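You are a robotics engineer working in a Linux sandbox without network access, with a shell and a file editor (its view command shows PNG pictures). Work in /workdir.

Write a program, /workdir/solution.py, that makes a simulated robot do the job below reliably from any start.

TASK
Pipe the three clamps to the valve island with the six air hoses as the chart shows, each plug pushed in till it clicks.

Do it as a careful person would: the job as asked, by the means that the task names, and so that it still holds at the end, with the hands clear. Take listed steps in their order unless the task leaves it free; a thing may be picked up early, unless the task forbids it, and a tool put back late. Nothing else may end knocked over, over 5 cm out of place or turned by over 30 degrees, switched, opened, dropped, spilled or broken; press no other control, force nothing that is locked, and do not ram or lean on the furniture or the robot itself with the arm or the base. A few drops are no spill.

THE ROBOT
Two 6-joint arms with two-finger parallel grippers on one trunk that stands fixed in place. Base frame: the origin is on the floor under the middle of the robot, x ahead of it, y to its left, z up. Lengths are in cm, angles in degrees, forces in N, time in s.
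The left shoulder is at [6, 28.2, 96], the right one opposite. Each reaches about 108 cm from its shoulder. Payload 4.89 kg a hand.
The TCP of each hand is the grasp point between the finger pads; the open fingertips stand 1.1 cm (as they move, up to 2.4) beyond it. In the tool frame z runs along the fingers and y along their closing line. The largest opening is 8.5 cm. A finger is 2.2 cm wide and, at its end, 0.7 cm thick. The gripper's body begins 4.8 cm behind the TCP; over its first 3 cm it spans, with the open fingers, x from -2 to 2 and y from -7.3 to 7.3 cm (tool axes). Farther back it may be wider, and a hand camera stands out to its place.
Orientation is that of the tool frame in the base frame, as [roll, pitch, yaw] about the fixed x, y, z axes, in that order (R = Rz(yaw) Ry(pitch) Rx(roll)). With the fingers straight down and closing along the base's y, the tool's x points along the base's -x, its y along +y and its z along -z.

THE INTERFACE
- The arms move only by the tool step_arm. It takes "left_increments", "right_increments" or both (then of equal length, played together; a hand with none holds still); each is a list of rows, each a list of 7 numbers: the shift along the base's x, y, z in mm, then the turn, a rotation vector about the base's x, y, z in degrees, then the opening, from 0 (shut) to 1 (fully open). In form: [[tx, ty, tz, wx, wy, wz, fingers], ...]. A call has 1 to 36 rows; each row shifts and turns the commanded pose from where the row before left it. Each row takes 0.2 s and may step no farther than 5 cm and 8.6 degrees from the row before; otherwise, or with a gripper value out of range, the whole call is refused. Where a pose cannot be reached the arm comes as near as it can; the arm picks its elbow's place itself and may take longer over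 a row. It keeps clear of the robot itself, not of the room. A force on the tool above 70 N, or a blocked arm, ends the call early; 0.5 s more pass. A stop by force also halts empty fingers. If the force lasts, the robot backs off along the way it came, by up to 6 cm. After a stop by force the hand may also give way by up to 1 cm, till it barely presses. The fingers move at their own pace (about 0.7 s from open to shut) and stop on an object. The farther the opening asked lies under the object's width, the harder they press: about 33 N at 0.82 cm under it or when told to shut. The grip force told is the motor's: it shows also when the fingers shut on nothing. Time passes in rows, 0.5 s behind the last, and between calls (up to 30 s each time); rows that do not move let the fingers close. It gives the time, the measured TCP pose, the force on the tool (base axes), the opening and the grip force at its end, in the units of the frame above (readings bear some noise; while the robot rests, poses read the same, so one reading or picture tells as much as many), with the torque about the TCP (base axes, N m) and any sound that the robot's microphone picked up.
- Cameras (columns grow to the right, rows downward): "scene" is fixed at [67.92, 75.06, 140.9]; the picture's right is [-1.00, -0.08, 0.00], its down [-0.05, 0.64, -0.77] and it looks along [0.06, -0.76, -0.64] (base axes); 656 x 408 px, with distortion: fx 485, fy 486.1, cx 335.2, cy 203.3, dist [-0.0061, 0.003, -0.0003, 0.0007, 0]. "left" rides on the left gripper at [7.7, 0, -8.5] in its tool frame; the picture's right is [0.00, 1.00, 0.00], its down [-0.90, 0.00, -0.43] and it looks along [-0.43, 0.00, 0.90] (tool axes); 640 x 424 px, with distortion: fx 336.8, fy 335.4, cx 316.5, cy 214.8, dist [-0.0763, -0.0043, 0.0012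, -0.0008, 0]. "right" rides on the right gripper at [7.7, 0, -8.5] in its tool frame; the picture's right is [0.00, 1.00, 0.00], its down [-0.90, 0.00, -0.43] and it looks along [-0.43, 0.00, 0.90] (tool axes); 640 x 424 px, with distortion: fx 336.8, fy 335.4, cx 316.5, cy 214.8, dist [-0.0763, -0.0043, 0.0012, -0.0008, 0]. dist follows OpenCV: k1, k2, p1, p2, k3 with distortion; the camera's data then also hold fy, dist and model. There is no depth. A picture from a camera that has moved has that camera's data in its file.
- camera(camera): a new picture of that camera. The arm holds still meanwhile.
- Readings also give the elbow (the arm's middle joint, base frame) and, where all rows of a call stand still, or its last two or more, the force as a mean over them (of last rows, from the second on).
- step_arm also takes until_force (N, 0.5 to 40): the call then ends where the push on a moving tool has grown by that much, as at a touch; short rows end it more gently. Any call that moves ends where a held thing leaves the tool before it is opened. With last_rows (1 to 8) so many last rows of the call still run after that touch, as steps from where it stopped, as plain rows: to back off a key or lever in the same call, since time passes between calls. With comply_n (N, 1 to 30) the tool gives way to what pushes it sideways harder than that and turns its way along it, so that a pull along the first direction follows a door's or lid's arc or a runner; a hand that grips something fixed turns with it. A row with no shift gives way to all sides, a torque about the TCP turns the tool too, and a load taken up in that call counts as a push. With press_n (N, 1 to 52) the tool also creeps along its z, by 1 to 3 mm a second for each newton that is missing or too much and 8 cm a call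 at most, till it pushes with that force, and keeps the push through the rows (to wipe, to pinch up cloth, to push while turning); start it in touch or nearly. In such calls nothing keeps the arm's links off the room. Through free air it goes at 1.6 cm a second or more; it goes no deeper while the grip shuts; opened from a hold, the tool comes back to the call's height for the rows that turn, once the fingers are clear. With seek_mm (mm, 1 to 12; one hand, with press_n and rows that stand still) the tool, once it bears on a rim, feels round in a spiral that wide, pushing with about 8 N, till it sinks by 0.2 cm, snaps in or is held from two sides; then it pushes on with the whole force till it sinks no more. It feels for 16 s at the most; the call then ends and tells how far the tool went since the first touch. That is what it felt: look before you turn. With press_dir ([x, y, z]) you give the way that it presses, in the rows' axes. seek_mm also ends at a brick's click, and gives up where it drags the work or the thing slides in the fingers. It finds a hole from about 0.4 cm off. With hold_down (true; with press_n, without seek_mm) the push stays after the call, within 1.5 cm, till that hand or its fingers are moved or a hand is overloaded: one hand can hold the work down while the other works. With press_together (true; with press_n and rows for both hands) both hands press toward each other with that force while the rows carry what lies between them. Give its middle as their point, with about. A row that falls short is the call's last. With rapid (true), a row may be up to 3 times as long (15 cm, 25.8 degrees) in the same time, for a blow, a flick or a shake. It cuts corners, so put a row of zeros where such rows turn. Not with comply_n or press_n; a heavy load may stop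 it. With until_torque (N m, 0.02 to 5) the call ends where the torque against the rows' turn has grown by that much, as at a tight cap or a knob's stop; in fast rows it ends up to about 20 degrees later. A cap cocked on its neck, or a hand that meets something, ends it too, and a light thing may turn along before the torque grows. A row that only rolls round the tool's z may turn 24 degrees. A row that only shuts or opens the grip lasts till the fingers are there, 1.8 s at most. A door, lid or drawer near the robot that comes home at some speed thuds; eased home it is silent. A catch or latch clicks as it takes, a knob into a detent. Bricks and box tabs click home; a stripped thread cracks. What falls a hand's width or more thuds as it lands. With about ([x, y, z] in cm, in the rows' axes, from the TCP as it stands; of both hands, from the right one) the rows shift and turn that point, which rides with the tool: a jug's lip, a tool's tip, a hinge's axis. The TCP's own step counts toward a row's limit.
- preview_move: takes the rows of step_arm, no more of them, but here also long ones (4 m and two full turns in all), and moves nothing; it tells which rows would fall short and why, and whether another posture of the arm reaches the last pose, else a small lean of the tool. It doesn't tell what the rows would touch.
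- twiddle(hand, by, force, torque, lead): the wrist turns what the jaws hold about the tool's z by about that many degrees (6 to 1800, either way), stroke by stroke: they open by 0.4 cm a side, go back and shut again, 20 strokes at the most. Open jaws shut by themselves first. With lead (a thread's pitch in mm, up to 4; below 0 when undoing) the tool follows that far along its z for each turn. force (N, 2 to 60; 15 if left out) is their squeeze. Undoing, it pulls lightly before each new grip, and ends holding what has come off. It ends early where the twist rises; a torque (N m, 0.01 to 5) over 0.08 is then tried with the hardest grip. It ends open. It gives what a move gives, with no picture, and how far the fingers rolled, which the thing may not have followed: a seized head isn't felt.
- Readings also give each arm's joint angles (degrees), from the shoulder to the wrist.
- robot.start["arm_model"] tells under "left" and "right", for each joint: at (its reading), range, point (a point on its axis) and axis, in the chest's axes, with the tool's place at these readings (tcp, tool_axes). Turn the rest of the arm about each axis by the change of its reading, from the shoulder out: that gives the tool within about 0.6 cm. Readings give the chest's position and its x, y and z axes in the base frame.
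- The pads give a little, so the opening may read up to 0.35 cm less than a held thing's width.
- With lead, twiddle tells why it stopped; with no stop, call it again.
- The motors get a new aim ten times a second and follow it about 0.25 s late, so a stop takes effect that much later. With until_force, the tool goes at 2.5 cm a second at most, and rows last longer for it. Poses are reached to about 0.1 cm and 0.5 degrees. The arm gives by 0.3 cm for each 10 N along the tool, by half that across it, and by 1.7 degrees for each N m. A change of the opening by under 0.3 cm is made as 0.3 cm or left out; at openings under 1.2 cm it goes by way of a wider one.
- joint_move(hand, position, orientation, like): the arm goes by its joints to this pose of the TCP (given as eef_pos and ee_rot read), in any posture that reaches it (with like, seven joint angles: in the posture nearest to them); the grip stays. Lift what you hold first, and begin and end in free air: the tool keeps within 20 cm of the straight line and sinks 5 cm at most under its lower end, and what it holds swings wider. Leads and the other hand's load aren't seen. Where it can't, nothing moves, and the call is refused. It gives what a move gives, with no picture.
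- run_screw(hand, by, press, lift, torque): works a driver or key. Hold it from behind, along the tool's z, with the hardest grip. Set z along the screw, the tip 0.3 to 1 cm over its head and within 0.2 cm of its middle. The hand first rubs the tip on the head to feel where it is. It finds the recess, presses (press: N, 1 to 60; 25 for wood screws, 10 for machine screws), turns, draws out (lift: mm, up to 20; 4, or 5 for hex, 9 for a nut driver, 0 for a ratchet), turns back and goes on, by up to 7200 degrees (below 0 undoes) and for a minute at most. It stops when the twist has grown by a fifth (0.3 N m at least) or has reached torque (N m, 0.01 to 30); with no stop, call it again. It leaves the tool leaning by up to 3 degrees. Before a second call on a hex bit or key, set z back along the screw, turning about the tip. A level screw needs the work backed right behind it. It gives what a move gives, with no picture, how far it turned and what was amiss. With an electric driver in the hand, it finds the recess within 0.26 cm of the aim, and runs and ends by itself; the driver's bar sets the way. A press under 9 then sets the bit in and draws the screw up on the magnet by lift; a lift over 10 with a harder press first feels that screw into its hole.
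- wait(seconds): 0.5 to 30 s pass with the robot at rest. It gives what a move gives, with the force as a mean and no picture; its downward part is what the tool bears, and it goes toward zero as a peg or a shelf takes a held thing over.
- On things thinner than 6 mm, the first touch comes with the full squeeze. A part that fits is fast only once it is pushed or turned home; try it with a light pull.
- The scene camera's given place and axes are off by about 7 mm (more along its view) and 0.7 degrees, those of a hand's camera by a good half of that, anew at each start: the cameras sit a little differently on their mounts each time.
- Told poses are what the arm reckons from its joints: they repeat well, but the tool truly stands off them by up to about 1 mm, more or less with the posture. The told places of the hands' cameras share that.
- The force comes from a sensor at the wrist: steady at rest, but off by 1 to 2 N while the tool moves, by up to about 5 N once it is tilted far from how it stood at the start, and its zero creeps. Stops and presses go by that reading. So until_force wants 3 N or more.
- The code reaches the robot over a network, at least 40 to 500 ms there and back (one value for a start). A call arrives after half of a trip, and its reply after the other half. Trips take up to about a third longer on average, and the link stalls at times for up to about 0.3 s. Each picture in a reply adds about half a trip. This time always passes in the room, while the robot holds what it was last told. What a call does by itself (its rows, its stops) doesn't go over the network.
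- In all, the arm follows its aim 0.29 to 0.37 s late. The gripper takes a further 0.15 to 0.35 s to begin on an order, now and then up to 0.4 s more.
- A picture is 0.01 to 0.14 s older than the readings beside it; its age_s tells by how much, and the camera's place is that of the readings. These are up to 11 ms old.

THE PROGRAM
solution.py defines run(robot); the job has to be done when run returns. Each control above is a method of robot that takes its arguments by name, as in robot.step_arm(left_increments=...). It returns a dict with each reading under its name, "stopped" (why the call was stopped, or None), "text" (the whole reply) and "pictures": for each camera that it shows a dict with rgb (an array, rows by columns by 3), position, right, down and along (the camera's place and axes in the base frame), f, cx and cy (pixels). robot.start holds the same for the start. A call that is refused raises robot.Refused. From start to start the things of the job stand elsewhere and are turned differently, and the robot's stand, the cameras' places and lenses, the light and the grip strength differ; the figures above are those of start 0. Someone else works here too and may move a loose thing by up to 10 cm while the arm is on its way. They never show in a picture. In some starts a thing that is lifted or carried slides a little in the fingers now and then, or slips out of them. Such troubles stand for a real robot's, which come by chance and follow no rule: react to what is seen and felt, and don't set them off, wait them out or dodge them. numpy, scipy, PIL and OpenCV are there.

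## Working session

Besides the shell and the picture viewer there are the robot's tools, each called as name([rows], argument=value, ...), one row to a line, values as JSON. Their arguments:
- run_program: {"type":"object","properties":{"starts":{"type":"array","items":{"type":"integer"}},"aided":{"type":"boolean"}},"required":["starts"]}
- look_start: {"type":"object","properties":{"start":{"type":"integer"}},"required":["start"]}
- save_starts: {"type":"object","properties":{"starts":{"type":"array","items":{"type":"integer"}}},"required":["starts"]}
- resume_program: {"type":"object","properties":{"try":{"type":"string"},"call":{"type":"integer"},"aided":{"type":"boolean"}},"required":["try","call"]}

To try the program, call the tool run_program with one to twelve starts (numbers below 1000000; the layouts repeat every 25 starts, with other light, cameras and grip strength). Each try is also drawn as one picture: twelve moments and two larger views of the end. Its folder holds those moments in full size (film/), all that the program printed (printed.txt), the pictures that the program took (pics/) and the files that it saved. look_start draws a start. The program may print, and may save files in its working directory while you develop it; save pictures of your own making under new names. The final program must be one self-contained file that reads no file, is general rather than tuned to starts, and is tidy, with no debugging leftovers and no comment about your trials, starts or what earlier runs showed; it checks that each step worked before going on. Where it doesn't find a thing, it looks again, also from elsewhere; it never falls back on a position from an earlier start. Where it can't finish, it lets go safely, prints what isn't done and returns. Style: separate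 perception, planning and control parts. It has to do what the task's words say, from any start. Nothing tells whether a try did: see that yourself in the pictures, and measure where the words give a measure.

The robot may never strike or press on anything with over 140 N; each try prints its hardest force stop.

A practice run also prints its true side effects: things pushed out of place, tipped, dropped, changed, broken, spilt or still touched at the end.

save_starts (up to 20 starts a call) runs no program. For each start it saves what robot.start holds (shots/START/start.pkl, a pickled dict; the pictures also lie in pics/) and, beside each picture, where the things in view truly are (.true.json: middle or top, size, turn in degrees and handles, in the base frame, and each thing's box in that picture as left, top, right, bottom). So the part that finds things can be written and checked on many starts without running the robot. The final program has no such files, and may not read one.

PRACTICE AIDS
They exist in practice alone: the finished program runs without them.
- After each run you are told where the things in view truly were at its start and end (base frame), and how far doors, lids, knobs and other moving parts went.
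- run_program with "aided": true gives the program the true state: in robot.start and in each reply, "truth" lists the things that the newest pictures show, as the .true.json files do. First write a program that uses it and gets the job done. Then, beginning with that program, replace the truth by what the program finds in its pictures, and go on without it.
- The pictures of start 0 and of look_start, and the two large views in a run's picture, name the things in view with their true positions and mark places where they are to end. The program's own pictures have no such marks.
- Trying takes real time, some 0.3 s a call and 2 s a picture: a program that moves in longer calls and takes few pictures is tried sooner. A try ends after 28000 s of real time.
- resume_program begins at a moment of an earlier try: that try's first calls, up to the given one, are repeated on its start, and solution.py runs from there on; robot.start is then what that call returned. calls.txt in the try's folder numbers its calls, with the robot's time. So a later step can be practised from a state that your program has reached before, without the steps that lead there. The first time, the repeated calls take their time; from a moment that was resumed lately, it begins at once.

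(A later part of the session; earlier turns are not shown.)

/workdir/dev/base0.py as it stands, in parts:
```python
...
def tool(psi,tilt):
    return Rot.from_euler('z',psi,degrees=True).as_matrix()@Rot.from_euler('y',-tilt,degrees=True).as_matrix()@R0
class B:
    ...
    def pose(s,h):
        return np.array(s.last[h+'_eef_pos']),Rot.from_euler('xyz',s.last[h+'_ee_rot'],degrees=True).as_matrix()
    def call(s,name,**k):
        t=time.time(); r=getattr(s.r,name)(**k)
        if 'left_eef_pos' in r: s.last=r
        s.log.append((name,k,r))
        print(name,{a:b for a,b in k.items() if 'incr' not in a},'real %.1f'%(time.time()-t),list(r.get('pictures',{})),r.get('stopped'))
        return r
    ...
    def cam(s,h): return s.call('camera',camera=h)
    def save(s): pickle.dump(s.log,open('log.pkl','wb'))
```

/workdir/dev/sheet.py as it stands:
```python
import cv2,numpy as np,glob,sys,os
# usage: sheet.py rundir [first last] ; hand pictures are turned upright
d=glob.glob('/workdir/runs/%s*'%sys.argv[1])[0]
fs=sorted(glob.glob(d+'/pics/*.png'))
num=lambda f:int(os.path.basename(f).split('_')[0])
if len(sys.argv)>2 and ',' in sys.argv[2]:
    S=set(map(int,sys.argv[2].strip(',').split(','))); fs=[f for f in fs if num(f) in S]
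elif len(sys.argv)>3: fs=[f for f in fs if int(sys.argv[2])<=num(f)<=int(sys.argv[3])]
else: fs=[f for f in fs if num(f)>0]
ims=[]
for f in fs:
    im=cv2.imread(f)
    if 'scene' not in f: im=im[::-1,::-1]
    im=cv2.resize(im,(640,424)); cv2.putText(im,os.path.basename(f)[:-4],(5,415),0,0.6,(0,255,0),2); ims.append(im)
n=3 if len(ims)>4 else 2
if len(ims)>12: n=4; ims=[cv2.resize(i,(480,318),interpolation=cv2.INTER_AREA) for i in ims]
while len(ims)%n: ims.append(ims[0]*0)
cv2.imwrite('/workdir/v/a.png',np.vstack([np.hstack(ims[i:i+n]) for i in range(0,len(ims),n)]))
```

```bash
cd /workdir; sed -E 's/np.float64\((-?[0-9]+\.[0-9]{1,2})[0-9]*\)/\1/g; s/stopped in row ([0-9]+).*/STOP \1/' runs/005_start0/printed.txt | cut -c1-160
```

```text
[0, 0, 0] 1 13.9 [84.47, 16.33, 80.05] [-179.7, 14.8, -179.9] [-0.6, 0.9, -0.2] [-0.1, -0.13, -0.03] None []
[0, 0, 0] 3 15.2 [84.47, 16.33, 80.05] [-179.7, 14.8, -179.9] [-0.5, 0.7, 0.1] [-0.08, -0.09, -0.03] None []
[0, 0.3, 0] 1 16.1 [84.47, 16.33, 80.05] [-179.7, 14.8, -179.9] [-0.4, 0.7, 0.0] [-0.07, -0.09, -0.02] None []
[0, 0.3, 0] 1 17.0 [84.49, 16.43, 80.04] [-179.7, 14.8, -179.9] [-0.5, 0.9, -0.1] [-0.1, -0.12, -0.04] None []
[0, 0.3, 0] 1 17.9 [84.49, 16.42, 80.04] [-179.7, 14.8, -179.9] [-0.6, 0.6, -0.2] [-0.06, -0.13, -0.02] None []
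[0, 0.3, 0] 1 18.8 [84.49, 16.42, 80.04] [-179.7, 14.8, -179.9] [-0.4, 0.8, -0.2] [-0.08, -0.1, -0.02] None []
[0, -0.3, 0] 1 19.7 [84.49, 16.43, 80.04] [-179.7, 14.8, -179.9] [-0.5, 0.9, -0.3] [-0.1, -0.12, -0.03] None []
[0, -0.3, 0] 1 20.6 [84.49, 16.43, 80.04] [-179.7, 14.8, -179.9] [-0.4, 0.8, -0.2] [-0.08, -0.11, -0.03] None []
[0, -0.3, 0] 1 21.5 [84.49, 16.28, 80.02] [-179.8, 14.8, -179.9] [-0.4, 1.1, -0.4] [-0.12, -0.11, -0.05] None []
[0, -0.3, 0] 1 22.4 [84.49, 16.28, 80.01] [-179.7, 14.8, -179.9] [-0.3, 1.0, -0.4] [-0.11, -0.09, -0.03] None []
[0, 0, 0.3] 1 23.3 [84.49, 16.28, 80.01] [-179.7, 14.8, -179.9] [-0.4, 1.1, -0.5] [-0.12, -0.11, -0.04] None []
[0, 0, 0.3] 1 24.2 [84.49, 16.3, 80.14] [-179.7, 14.8, -179.9] [-0.4, 1.2, -0.5] [-0.13, -0.1, -0.05] None []
[0, 0, 0.3] 1 25.1 [84.49, 16.3, 80.13] [-179.7, 14.8, -179.9] [-0.3, 1.3, -0.6] [-0.15, -0.1, -0.04] None []
[0, 0, -0.3] 1 26.0 [84.49, 16.3, 80.13] [-179.7, 14.8, -179.9] [-0.2, 1.2, -0.6] [-0.13, -0.09, -0.04] None []
[0, 0, -0.3] 1 26.9 [84.49, 16.3, 80.13] [-179.7, 14.8, -179.9] [-0.2, 1.2, -0.6] [-0.13, -0.09, -0.05] None []
[0, 0, -0.3] 1 27.8 [84.46, 16.3, 80.03] [-179.7, 14.8, -179.9] [0.0, 1.1, -0.3] [-0.13, -0.03, -0.05] None []
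-- -1 0
[0.0, -1.0, 0.0] 1 28.7 [84.5, 16.2, 80.01] [-179.7, 14.8, -179.9] [-0.1, 1.3, -0.2] [-0.16, -0.05, -0.07] None []
[1, 0, 0] 13 31.0 [85.05, 16.22, 80.07] [-179.7, 14.8, -179.9] [-1.4, 1.0, -0.4] [-0.11, -0.16, -0.04] STOP 9
[-5.90, 0, 0] 1 31.9 [84.53, 16.2, 80.08] [-179.7, 14.8, -179.9] [-0.1, 0.9, -0.3] [-0.09, -0.06, -0.04] None []
-- -2 0
[-0.70, -0.99, -0.49] 1 32.8 [84.42, 16.12, 80.04] [-179.8, 14.8, -179.9] [0.1, 0.8, -0.3] [-0.1, -0.03, -0.04] None []
[1, 0, 0] 13 35.5 [85.21, 16.09, 79.96] [-179.7, 14.8, -179.9] [-0.6, 0.3, -0.4] [-0.1, -0.09, -0.06] STOP 11
[-7.5, 0, 0] 1 36.4 [84.5, 16.17, 79.98] [-179.7, 14.8, -179.9] [0.0, 1.0, -0.5] [-0.11, -0.05, -0.05] None []
-- -3 0
[-0.40, -1.70, 0.49] 1 37.3 [84.42, 15.95, 80.05] [-179.8, 14.8, -179.9] [-0.2, 1.3, -0.6] [-0.16, -0.08, -0.05] None []
[1, 0, 0] 13 40.4 [85.37, 16.01, 80.03] [-179.9, 14.6, -179.8] [-1.3, 1.0, 0.1] [-0.03, -0.11, -0.01] STOP 12
[-9.10, 0, 0] 1 41.3 [84.49, 15.93, 80.05] [-179.8, 14.6, -179.8] [0.5, 1.0, -0.3] [-0.1, 0.01, -0.03] None []
-- -1 1
[-0.30, 2.70, 0.80] 1 42.2 [84.45, 16.21, 80.2] [-179.8, 14.6, -179.8] [0.4, 0.8, -0.6] [-0.1, -0.02, -0.04] None []
[1, 0, 0] 13 44.8 [85.12, 16.14, 80.09] [-179.7, 14.4, -179.9] [-0.7, 0.5, -0.4] [-0.14, -0.08, -0.06] STOP 10
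[-6.60, 0, 0] 1 45.7 [84.5, 16.22, 80.2] [-179.8, 14.9, -179.9] [0.2, 0.9, 0.0] [-0.09, -0.02, -0.03] None []
-- -2 1
[-0.40, -1.19, -0.70] 1 46.6 [84.41, 16.11, 80.08] [-179.8, 14.9, -179.9] [0.1, 0.9, -0.5] [-0.08, -0.05, -0.02] None []
[1, 0, 0] 13 49.5 [85.27, 16.06, 80.02] [-179.7, 14.7, 179.9] [-0.7, 0.1, -0.7] [-0.09, -0.1, -0.04] STOP 11
[-8.10, 0, 0] 1 50.4 [84.49, 16.11, 80.09] [-179.7, 14.8, 180.0] [0.1, 0.9, -0.1] [-0.09, -0.02, -0.03] None []
-- -1 -1
[-0.30, 0.90, -1.60] 1 51.3 [84.49, 16.21, 79.9] [-179.7, 14.7, 180.0] [-0.1, 0.7, -0.1] [-0.06, -0.07, -0.03] None []
[1, 0, 0] 13 53.6 [85.04, 16.21, 79.85] [-179.7, 14.7, 180.0] [-1.0, 1.0, -0.4] [-0.13, -0.12, -0.04] STOP 9
[-5.80, 0, 0] 1 54.5 [84.48, 16.16, 79.89] [-179.7, 14.7, 180.0] [0.4, 1.2, -0.4] [-0.14, 0.01, -0.05] None []
-- -2 -1
[-0.20, -0.59, 0.40] 1 55.5 [84.46, 16.15, 79.94] [-179.7, 14.7, 180.0] [0.2, 1.2, -0.4] [-0.14, -0.02, -0.05] None []
[1, 0, 0] 13 58.2 [85.25, 16.07, 79.97] [-179.7, 14.7, 179.9] [-0.8, 0.4, -0.2] [-0.07, -0.12, -0.03] STOP 11
[-7.90, 0, 0] 1 59.1 [84.43, 16.08, 79.98] [-179.7, 14.8, -180.0] [0.4, 1.2, -0.2] [-0.13, 0.0, -0.04] None []
-- 0 1
[0.29, 2.20, 1.49] 1 60.0 [84.42, 16.3, 80.06] [-179.7, 14.7, -180.0] [-0.1, 0.9, -0.5] [-0.09, -0.09, -0.03] None []
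[1, 0, 0] 13 62.5 [85.05, 16.33, 80.08] [-179.7, 14.7, -180.0] [-1.2, 0.7, -0.4] [-0.07, -0.15, -0.03] STOP 9
[-5.90, 0, 0] 1 63.4 [84.5, 16.35, 80.08] [-179.7, 14.7, -180.0] [-0.2, 0.7, -0.6] [-0.08, -0.07, -0.04] None []
-- 0 -1
[-0.40, -0.50, -1.49] 1 64.3 [84.47, 16.27, 79.92] [-179.7, 14.7, -180.0] [-0.1, 1.5, -0.2] [-0.17, -0.06, -0.06] None []
[1, 0, 0] 13 66.5 [85.05, 16.29, 79.93] [-179.7, 14.7, -180.0] [-1.1, 1.0, -0.1] [-0.12, -0.1, -0.04] STOP 8
[-5.90, 0, 0] 1 67.4 [84.48, 16.26, 79.96] [-179.7, 14.8, 180.0] [0.2, 0.7, -0.5] [-0.08, -0.04, -0.03] None []
-- -1 2
[-0.20, -0.60, 2.70] 1 68.3 [84.45, 16.26, 80.22] [-179.7, 14.7, -180.0] [0.1, 0.9, -0.6] [-0.1, -0.04, -0.03] None []
[1, 0, 0] 13 70.8 [85.01, 16.2, 80.2] [-179.7, 14.7, -180.0] [-0.7, 1.1, -0.6] [-0.13, -0.09, -0.05] STOP 9
[-5.50, 0, 0] 1 71.7 [84.53, 16.26, 80.22] [-179.7, 14.8, 180.0] [0.0, 1.0, -0.7] [-0.09, -0.06, -0.04] None []
-- -1 -2
[-0.70, -0.60, -3.89] 1 72.6 [84.42, 16.16, 79.8] [-179.7, 14.7, 180.0] [-0.1, 0.9, 0.0] [-0.1, -0.06, -0.03] None []
[1, 0, 0] 13 75.0 [85.11, 16.15, 79.87] [-179.7, 14.7, 180.0] [-0.5, 0.9, -0.3] [-0.11, -0.11, -0.04] STOP 9
[-6.50, 0, 0] 1 76.0 [84.49, 16.2, 79.88] [-179.7, 14.7, 180.0] [0.1, 0.9, -0.6] [-0.09, -0.05, -0.04] None []
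camera {'camera': 'left'} real 2.3 ['left'] None
[('b', [82.4, 35.0, 74.8], -47.0, 90), ('b', [85.5, 16.2, 77.9], -90.0, 91)]
```

```bash
cd /workdir; cat dev/base0.py > solution.py; cat >> solution.py <<'EOF'
def plugs(r): 
    print([(t['name'][0],t['centre'],t.get('yaw'),t.get('tilt')) for t in r['truth'] if 'plug' in t['name']][:2])
def run(robot):
    b=B(robot); h='left'
    def st(rows,op=0,**k):
        r=robot.step_arm(left_increments=[[*map(float,x),0,0,0,op] for x in rows],**k); b.last=r
        print(np.round(rows[0],1),len(rows),r['time'],r['left_eef_pos'],r['left_ee_rot'],r['left_force'],r['left_wrist_torque'],r['left_opening'],[l[:200] for l in r['text'].split('\n') if not l.startswith(('left','right','chest','time'))], [k for k in r if not k.startswith(('left','right','chest','time'))])
        return r
    st([[0,-3,-0.5]]); b.cam(h)
    st([[1,0,0]]*13,until_force=4); plugs(b.cam(h))
    for i in range(12):
        r=st([[1,0,0]]*2)
        if r['left_force'][0]<-28: break
    plugs(b.cam(h))
    st([[-1,0,0]]*4)
    st([[-1,0,0]]*2);plugs(b.cam(h))
    st([[0,0,0]],op=0.33); plugs(b.cam(h))
    st([[-5,0,20]]*3,op=0.33); plugs(b.cam(h)); b.cam('scene')
EOF
```

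```text
(no output)
```

resume_program(try="runs/004_start0", call=14, aided=true)

```text
start 0: the program ran to its end; ended at 36 s after 25 calls; force stops 0; side effects: none; picture: runs/006_start0/film.png
truly, at the start (base frame, cm): blue air hose middle [69.4, 34.3, 74.3]; blue hose plug middle [82.0, 34.6, 74.7], turned -100.0 degrees; blue hose plug middle [81.1, 29.8, 74.7], turned -100.0 degrees; red air hose middle [71.5, 19.0, 74.3]; red hose plug middle [84.1, 17.6, 74.7], turned -107.0 degrees; red hose plug middle [82.6, 13.0, 74.7], turned -107.0 degrees; red air hose middle [67.9, 9.2, 74.3]; red hose plug middle [80.2, 6.5, 74.7], turned -113.0 degrees; red hose plug middle [78.2, 2.1, 74.7], turned -113.0 degrees; blue air hose middle [66.3, -5.0, 74.3]; blue hose plug middle [78.7, -3.5, 74.7], turned -94.0 degrees; blue hose plug middle [78.4, -8.3, 74.7], turned -94.0 degrees; red air hose middle [63.5, -16.1, 74.3]; red hose plug middle [76.1, -16.9, 74.7], turned -105.0 degrees; red hose plug middle [74.8, -21.5, 74.7], turned -105.0 degrees; blue air hose middle [62.8, -31.9, 74.3]
truly, at the end (base frame, cm): blue air hose middle [74.2, 22.1, 75.3]; blue hose plug middle [82.5, 35.1, 74.8], turned -48.0 degrees; blue hose plug middle [87.6, 16.0, 78.0], turned -90.0 degrees; red air hose middle [71.6, 19.0, 74.3]; red hose plug middle [84.1, 17.6, 74.7], turned -107.0 degrees; red hose plug middle [82.6, 13.0, 74.7], turned -107.0 degrees; red air hose middle [67.9, 9.2, 74.3]; red hose plug middle [80.2, 6.5, 74.7], turned -113.0 degrees; red hose plug middle [78.2, 2.1, 74.7], turned -113.0 degrees; blue air hose middle [66.3, -5.0, 74.3]; blue hose plug middle [78.7, -3.5, 74.7], turned -94.0 degrees; blue hose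 plug middle [78.4, -8.3, 74.7], turned -94.0 degrees; red air hose middle [63.5, -16.1, 74.3]; red hose plug middle [76.1, -16.9, 74.7], turned -105.0 degrees; red hose plug middle [74.8, -21.5, 74.7], turned -105.0 degrees; blue air hose middle [62.8, -31.9, 74.3]
es']
[1 0 0] 2 21.2 [85.92, 16.03, 80.0] [-179.8, 14.5, -179.9] [-6.9, 1.6, -0.1] [-0.15, -0.04, -0.03] 1.48 [] ['stopped', 'text', 'truth', 'pictures']
[1 0 0] 2 22.3 [86.01, 16.0, 80.01] [-179.8, 14.3, -179.9] [-10.5, 1.6, 0.5] [-0.12, 0.04, -0.02] 1.48 [] ['stopped', 'text', 'truth', 'pictures']
[1 0 0] 2 23.4 [86.12, 16.01, 80.02] [-179.8, 14.1, -179.9] [-15.0, 1.9, 1.3] [-0.11, 0.12, -0.02] 1.48 [] ['stopped', 'text', 'truth', 'pictures']
[1 0 0] 2 24.5 [86.2, 16.0, 79.97] [-179.8, 13.9, -179.9] [-18.1, 2.0, 1.0] [-0.11, 0.21, -0.01] 1.48 [] ['stopped', 'text', 'truth', 'pictures']
[1 0 0] 2 25.6 [86.58, 16.02, 79.95] [-179.8, 14.2, 180.0] [-11.5, 1.3, 0.9] [-0.14, 0.07, -0.04] 1.48 ['heard: snap'] ['stopped', 'text', 'heard', 'truth', 'pictures']
[1 0 0] 2 26.7 [86.59, 16.02, 79.96] [-179.8, 14.0, -180.0] [-17.5, 2.1, 2.0] [-0.11, 0.15, -0.02] 1.48 [] ['stopped', 'text', 'truth', 'pictures']
[1 0 0] 2 27.8 [86.71, 16.0, 79.91] [-179.8, 13.7, -179.9] [-20.5, 2.1, 1.0] [-0.06, 0.27, 0.01] 1.48 [] ['stopped', 'text', 'truth', 'pictures']
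[1 0 0] 2 28.9 [86.79, 16.0, 79.87] [-179.8, 13.6, -179.9] [-22.8, 2.4, 0.8] [-0.08, 0.34, 0.04] 1.48 [] ['stopped', 'text', 'truth', 'pictures']
[1 0 0] 2 30.0 [86.86, 15.99, 79.88] [-180.0, 13.3, -179.9] [-27.7, 4.4, 0.8] [-0.03, 0.45, 0.1] 1.48 [] ['stopped', 'text', 'truth', 'pictures']
camera {'camera': 'left'} real 1.6 ['left'] None
[('b', [82.5, 35.1, 74.8], -48.0, 90), ('b', [87.6, 16.0, 78.0], -90.0, 90)]
[-1  0  0] 4 31.6 [86.84, 16.0, 79.86] [-179.8, 13.7, -180.0] [-16.8, 1.9, -0.1] [-0.08, 0.31, 0.0] 1.48 [] ['stopped', 'text', 'truth', 'pictures']
[-1  0  0] 2 32.7 [86.83, 16.0, 79.85] [-179.8, 13.9, 180.0] [-10.0, 1.4, -2.6] [-0.09, 0.24, -0.02] 1.48 [] ['stopped', 'text', 'truth', 'pictures']
camera {'camera': 'left'} real 1.5 ['left'] None
[('b', [82.5, 35.1, 74.8], -48.0, 90), ('b', [87.6, 16.0, 78.0], -90.0, 91)]
[0 0 0] 1 34.6 [86.83, 16.0, 79.86] [-179.8, 13.8, 180.0] [-0.4, 1.0, -0.1] [-0.11, -0.1, -0.03] 2.85 [] ['stopped', 'text', 'truth', 'pictures']
camera {'camera': 'left'} real 1.9 ['left'] None
[('b', [82.5, 35.1, 74.8], -48.0, 90), ('b', [87.6, 16.0, 78.0], -90.0, 91)]
[-5  0 20] 3 36.0 [85.54, 16.02, 86.0] [-179.8, 14.9, -180.0] [-0.1, 0.8, -0.7] [-0.09, -0.08, -0.03] 2.88 [] ['stopped', 'text', 'truth', 'pictures']
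camera {'camera': 'left'} real 1.6 ['left'] None
[('b', [82.5, 35.1, 74.8], -48.0, 90), ('b', [87.6, 16.0, 78.0], -90.0, 91)]
camera {'camera': 'scene'} real 1.3 ['scene'] None
```

```bash
cd /workdir; cat runs/006_start0/printed.txt | sed "s/\['stopped', 'text', 'truth', 'pictures'\]//" | cut -c1-260; python3 dev/sheet.py 006
```

```text
[ 0.  -3.  -0.5] 1 13.9 [84.5, 16.02, 80.02] [-179.8, 14.8, -179.9] [-0.2, 1.3, -0.4] [-0.15, -0.09, -0.05] 1.48 [] 
camera {'camera': 'left'} real 1.7 ['left'] None
[1 0 0] 13 16.7 [85.29, 16.02, 80.0] [-179.8, 14.8, -179.9] [-0.6, 1.1, -0.2] [-0.05, -0.12, -0.01] 1.48 ["stopped in row 10 (left hand): the force on the tool changed by as much as was asked; the commanded pose now lies on the row's line, as far along as the 
camera {'camera': 'left'} real 1.6 ['left'] None
[('b', [82.5, 35.2, 74.8], -52.0, 90), ('b', [86.3, 16.0, 78.0], -90.0, 90)]
[1 0 0] 2 18.0 [85.39, 16.03, 80.0] [-179.7, 14.7, -179.9] [-3.0, 1.0, 0.1] [-0.07, -0.09, -0.02] 1.48 [] 
[1 0 0] 2 19.1 [85.51, 16.01, 80.01] [-179.8, 14.5, -179.9] [-6.4, 1.3, -0.1] [-0.09, 0.0, -0.01] 1.48 [] 
[1 0 0] 2 20.1 [85.84, 16.01, 80.01] [-179.7, 14.6, -179.9] [-3.9, 1.3, -0.5] [-0.16, -0.09, -0.04] 1.48 [] 
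[1 0 0] 2 21.2 [85.92, 16.03, 80.0] [-179.8, 14.5, -179.9] [-6.9, 1.6, -0.1] [-0.15, -0.04, -0.03] 1.48 [] 
[1 0 0] 2 22.3 [86.01, 16.0, 80.01] [-179.8, 14.3, -179.9] [-10.5, 1.6, 0.5] [-0.12, 0.04, -0.02] 1.48 [] 
[1 0 0] 2 23.4 [86.12, 16.01, 80.02] [-179.8, 14.1, -179.9] [-15.0, 1.9, 1.3] [-0.11, 0.12, -0.02] 1.48 [] 
[1 0 0] 2 24.5 [86.2, 16.0, 79.97] [-179.8, 13.9, -179.9] [-18.1, 2.0, 1.0] [-0.11, 0.21, -0.01] 1.48 [] 
[1 0 0] 2 25.6 [86.58, 16.02, 79.95] [-179.8, 14.2, 180.0] [-11.5, 1.3, 0.9] [-0.14, 0.07, -0.04] 1.48 ['heard: snap'] ['stopped', 'text', 'heard', 'truth', 'pictures']
[1 0 0] 2 26.7 [86.59, 16.02, 79.96] [-179.8, 14.0, -180.0] [-17.5, 2.1, 2.0] [-0.11, 0.15, -0.02] 1.48 [] 
[1 0 0] 2 27.8 [86.71, 16.0, 79.91] [-179.8, 13.7, -179.9] [-20.5, 2.1, 1.0] [-0.06, 0.27, 0.01] 1.48 [] 
[1 0 0] 2 28.9 [86.79, 16.0, 79.87] [-179.8, 13.6, -179.9] [-22.8, 2.4, 0.8] [-0.08, 0.34, 0.04] 1.48 [] 
[1 0 0] 2 30.0 [86.86, 15.99, 79.88] [-180.0, 13.3, -179.9] [-27.7, 4.4, 0.8] [-0.03, 0.45, 0.1] 1.48 [] 
camera {'camera': 'left'} real 1.6 ['left'] None
[('b', [82.5, 35.1, 74.8], -48.0, 90), ('b', [87.6, 16.0, 78.0], -90.0, 90)]
[-1  0  0] 4 31.6 [86.84, 16.0, 79.86] [-179.8, 13.7, -180.0] [-16.8, 1.9, -0.1] [-0.08, 0.31, 0.0] 1.48 [] 
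[-1  0  0] 2 32.7 [86.83, 16.0, 79.85] [-179.8, 13.9, 180.0] [-10.0, 1.4, -2.6] [-0.09, 0.24, -0.02] 1.48 [] 
camera {'camera': 'left'} real 1.5 ['left'] None
[('b', [82.5, 35.1, 74.8], -48.0, 90), ('b', [87.6, 16.0, 78.0], -90.0, 91)]
[0 0 0] 1 34.6 [86.83, 16.0, 79.86] [-179.8, 13.8, 180.0] [-0.4, 1.0, -0.1] [-0.11, -0.1, -0.03] 2.85 [] 
camera {'camera': 'left'} real 1.9 ['left'] None
[('b', [82.5, 35.1, 74.8], -48.0, 90), ('b', [87.6, 16.0, 78.0], -90.0, 91)]
[-5  0 20] 3 36.0 [85.54, 16.02, 86.0] [-179.8, 14.9, -180.0] [-0.1, 0.8, -0.7] [-0.09, -0.08, -0.03] 2.88 [] 
camera {'camera': 'left'} real 1.6 ['left'] None
[('b', [82.5, 35.1, 74.8], -48.0, 90), ('b', [87.6, 16.0, 78.0], -90.0, 91)]
camera {'camera': 'scene'} real 1.3 ['scene'] None
```

View /workdir/v/a.png

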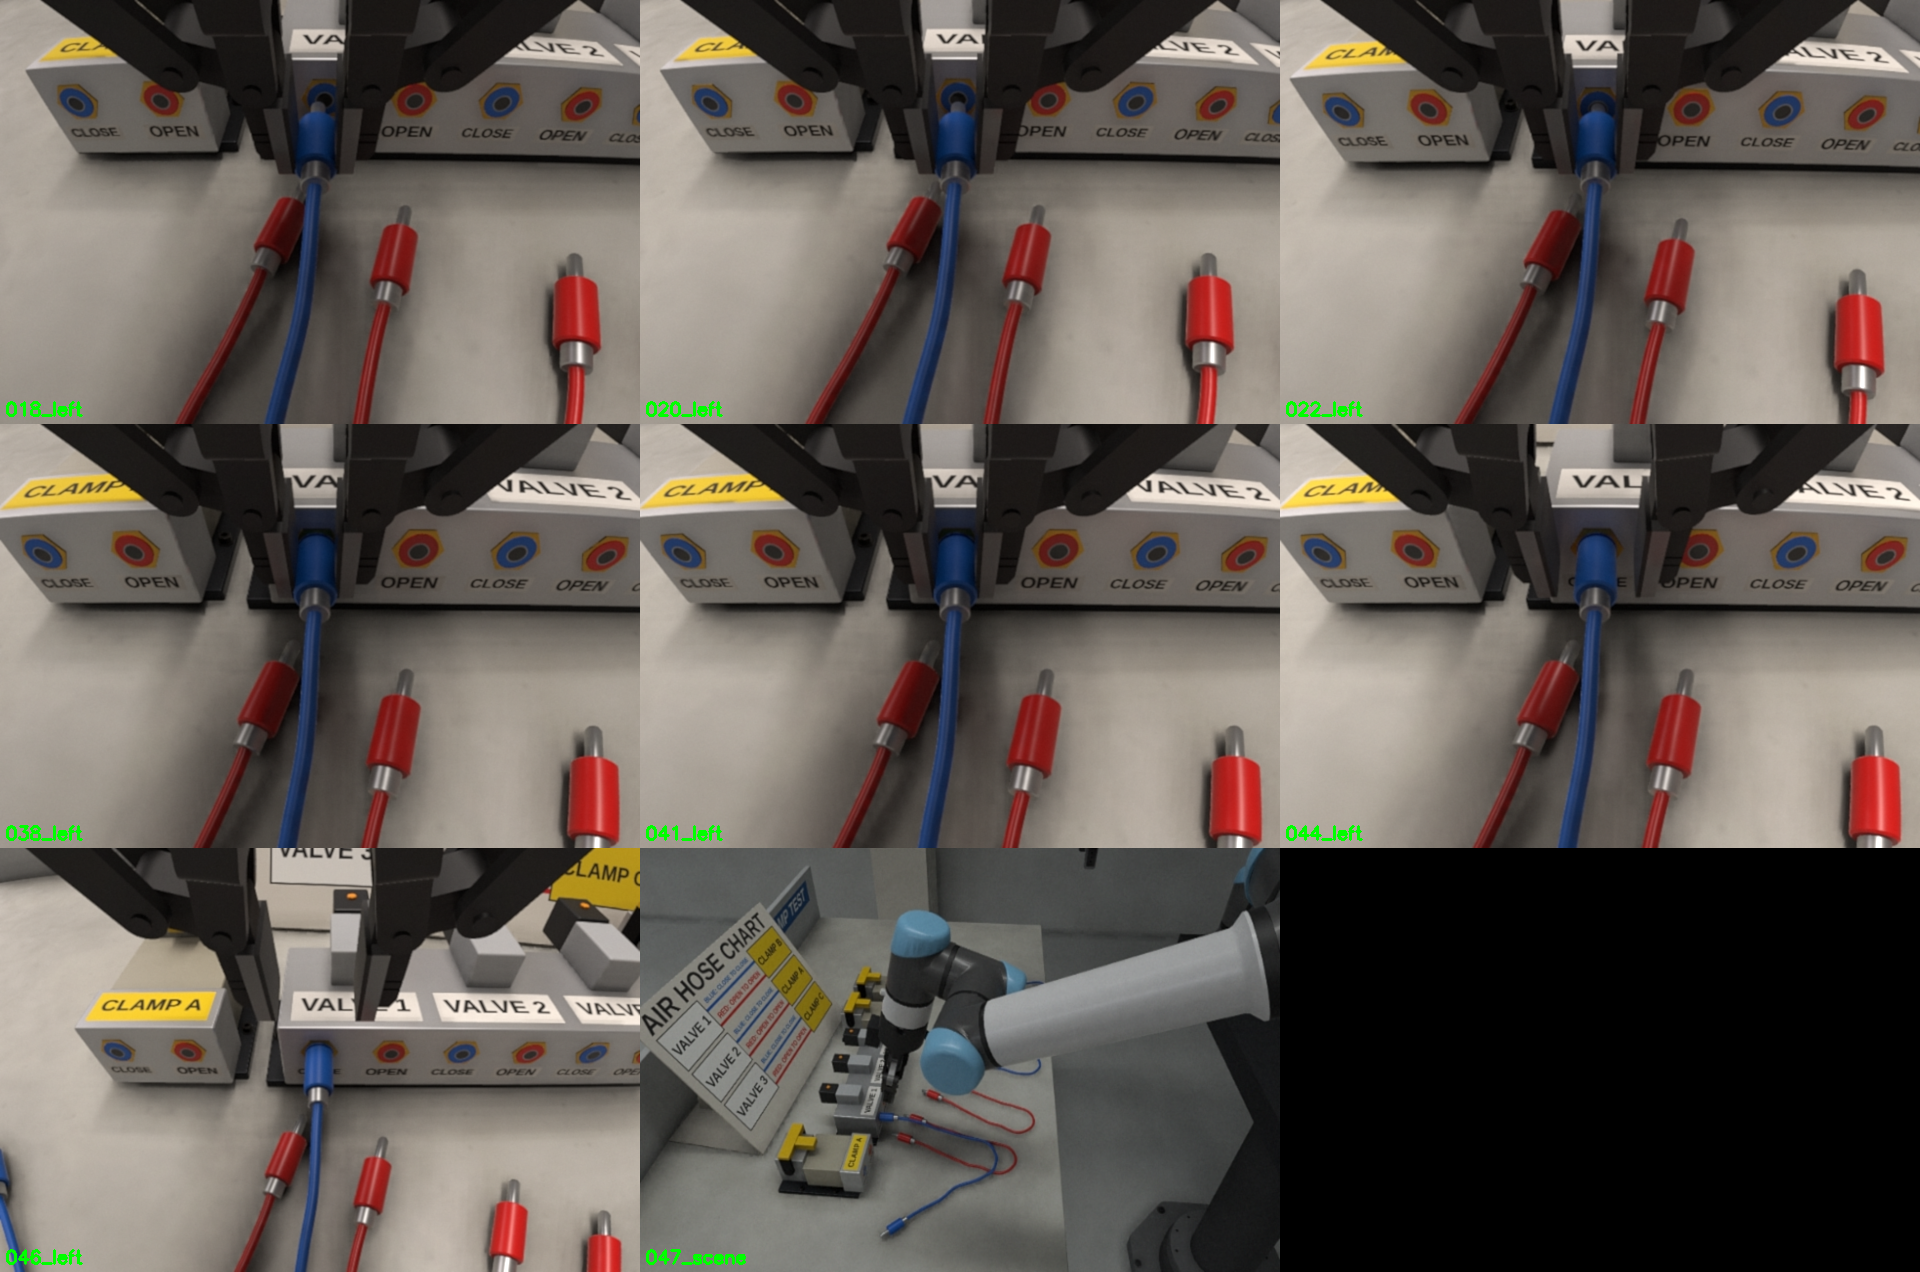

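```bash
cd /workdir; cat dev/base0.py > solution.py; cat >> solution.py <<'EOF'
def plugs(r): 
    print([(t['name'][0],t['centre'],t.get('yaw'),t.get('tilt')) for t in r['truth'] if 'plug' in t['name']][:2])
def run(robot):
    b=B(robot); h='left'
    def st(rows,op=0,**k):
        r=robot.step_arm(left_increments=[[*map(float,x),0,0,0,op] for x in rows],**k); b.last=r
        print(np.round(rows[0],1),len(rows),k,r['time'],r['left_eef_pos'],r['left_ee_rot'],r['left_force'],r['left_opening'],[l[:300] for l in r['text'].split('\n') if not l.startswith(('left_','right_','left j','chest','time'))])
        return r
    st([[0,-1,1.5]])
    st([[1,0,0]]*13,until_force=4)
    st([[0,0,0]]*3,press_n=22,seek_mm=4,press_dir=[1,0,0]); plugs(b.cam(h))
    for i in range(8): st([[-1,0,0]]*3)
    plugs(b.cam(h))
EOF
```

```text
(no output)
```

resume_program(try="runs/004_start0", call=14, aided=true)

```text
start 0: the program ran to its end; ended at 35 s after 13 calls; force stops 0; side effects: blue hose2 b is still touched; picture: runs/007_start0/film.png
truly, at the start (base frame, cm): blue air hose middle [69.4, 34.3, 74.3]; blue hose plug middle [82.0, 34.6, 74.7], turned -100.0 degrees; blue hose plug middle [81.1, 29.8, 74.7], turned -100.0 degrees; red air hose middle [71.5, 19.0, 74.3]; red hose plug middle [84.1, 17.6, 74.7], turned -107.0 degrees; red hose plug middle [82.6, 13.0, 74.7], turned -107.0 degrees; red air hose middle [67.9, 9.2, 74.3]; red hose plug middle [80.2, 6.5, 74.7], turned -113.0 degrees; red hose plug middle [78.2, 2.1, 74.7], turned -113.0 degrees; blue air hose middle [66.3, -5.0, 74.3]; blue hose plug middle [78.7, -3.5, 74.7], turned -94.0 degrees; blue hose plug middle [78.4, -8.3, 74.7], turned -94.0 degrees; red air hose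 middle [63.5, -16.1, 74.3]; red hose plug middle [76.1, -16.9, 74.7], turned -105.0 degrees; red hose plug middle [74.8, -21.5, 74.7], turned -105.0 degrees; blue air hose middle [62.8, -31.9, 74.3]
truly, at the end (base frame, cm): blue air hose middle [72.8, 22.3, 75.3]; blue hose plug middle [82.3, 34.8, 74.8], turned -45.0 degrees; blue hose plug middle [85.2, 16.0, 77.9], turned -90.0 degrees; red air hose middle [71.6, 19.0, 74.3]; red hose plug middle [84.1, 17.6, 74.8], turned -107.0 degrees; red hose plug middle [82.6, 13.0, 74.7], turned -107.0 degrees; red air hose middle [67.9, 9.2, 74.3]; red hose plug middle [80.2, 6.5, 74.7], turned -113.0 degrees; red hose plug middle [78.2, 2.1, 74.7], turned -113.0 degrees; blue air hose middle [66.3, -5.0, 74.3]; blue hose plug middle [78.7, -3.5, 74.7], turned -94.0 degrees; blue hose plug middle [78.4, -8.3, 74.7], turned -94.0 degrees; red air hose middle [63.5, -16.1, 74.3]; red hose plug middle [76.1, -16.9, 74.7], turned -105.0 degrees; red hose plug middle [74.8, -21.5, 74.7], turned -105.0 degrees; blue air hose middle [62.8, -31.9, 74.3]
[ 0.  -1.   1.5] 1 {} 13.9 [84.49, 16.22, 80.23] [-179.8, 14.8, -179.9] [0.0, 0.9, -0.5] 1.48 []
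[1 0 0] 13 {'until_force': 4} 16.3 [85.05, 16.25, 80.2] [-179.7, 14.8, -179.9] [-0.7, 0.9, -0.4] 1.48 ["stopped in row 9 (left hand): the force on the tool changed by as much as was asked; the commanded pose now lies on the row's line, as far along as the tool got"]
[0 0 0] 3 {'press_n': 22, 'seek_mm': 4, 'press_dir': [1, 0, 0]} 24.6 [86.94, 16.01, 80.1] [-179.7, 6.3, 179.9] [-3.0, -0.7, 1.2] 1.48 ['the left tool went since the first touch: [1.88, -0.23, -0.13]', 'heard: snap', 'stopped in row 3 (left hand): it sank and bears again, or is held from two sides; the commanded pose is now the measured one']
camera {'camera': 'left'} real 2.1 ['left'] None
[('b', [82.5, 35.1, 74.8], -48.0, 90), ('b', [87.6, 16.0, 78.0], -90.0, 89)]
[-1  0  0] 3 {} 26.1 [86.93, 16.01, 80.1] [-179.7, 6.4, 179.9] [5.4, -1.1, -0.8] 1.48 []
[-1  0  0] 3 {} 27.4 [86.71, 16.0, 80.09] [-179.7, 6.5, 180.0] [8.3, -0.6, -1.4] 1.48 []
[-1  0  0] 3 {} 28.7 [86.17, 16.02, 80.08] [-179.7, 6.2, -180.0] [2.9, 0.8, 1.1] 1.48 []
[-1  0  0] 3 {} 29.9 [85.8, 16.02, 80.09] [-179.7, 6.1, -180.0] [-1.1, 1.0, 2.4] 1.48 ['heard: pop']
[-1  0  0] 3 {} 31.3 [85.53, 15.99, 80.03] [-179.7, 6.0, 179.9] [-0.1, 0.6, -0.2] 1.48 []
[-1  0  0] 3 {} 32.6 [85.21, 15.97, 80.04] [-179.7, 6.0, 179.9] [0.3, 0.5, -0.1] 1.48 []
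[-1  0  0] 3 {} 33.9 [84.91, 15.95, 80.0] [-179.7, 6.0, 179.9] [0.0, 0.4, -0.1] 1.48 []
[-1  0  0] 3 {} 35.1 [84.58, 16.05, 80.0] [-179.7, 6.0, 179.9] [0.0, 0.2, 0.1] 1.48 []
camera {'camera': 'left'} real 2.0 ['left'] None
[('b', [82.3, 34.8, 74.8], -45.0, 90), ('b', [85.2, 16.0, 77.9], -90.0, 89)]
```

```bash
cd /workdir; cat dev/base0.py > solution.py; cat >> solution.py <<'EOF'
def both(b,p,psi,tilt,roll=0):
    rows={};D={}
    for h,s in (('left',1),('right',-1)):
        p0,Ra=b.pose(h); R=Rot.from_euler('x',s*roll,degrees=True).as_matrix()@tool(s*psi,tilt)
        D[h]=(np.array([p[0],s*p[1],p[2]])-p0,Rot.from_matrix(R@Ra.T).as_rotvec(degrees=True))
    n=int(max(max(np.ceil(np.linalg.norm(d)/4),np.ceil(np.linalg.norm(w)/8)) for d,w in D.values()))
    for h,(d,w) in D.items(): rows[h+'_increments']=[[*map(float,d*10/n),*map(float,w/n),1.0]]*n
    b.call('step_arm',**rows); b.cam('left'); b.cam('right')
def run(robot):
    b=B(robot); t=time.time()
    both(b,(60,20,106),0,0)
    both(b,(60,20,100),0,25)
    both(b,(62,20,95),0,45)
    both(b,(72,20,100),0,15)
    both(b,(72,22,88),-25,20)
    both(b,(72,18,88),0,15)
    both(b,(72,20,88),15,20,-20)
    both(b,(70,22,88),-10,35,15)
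    b.save(); print('real',time.time()-t)
EOF
```

```text
(no output)
```

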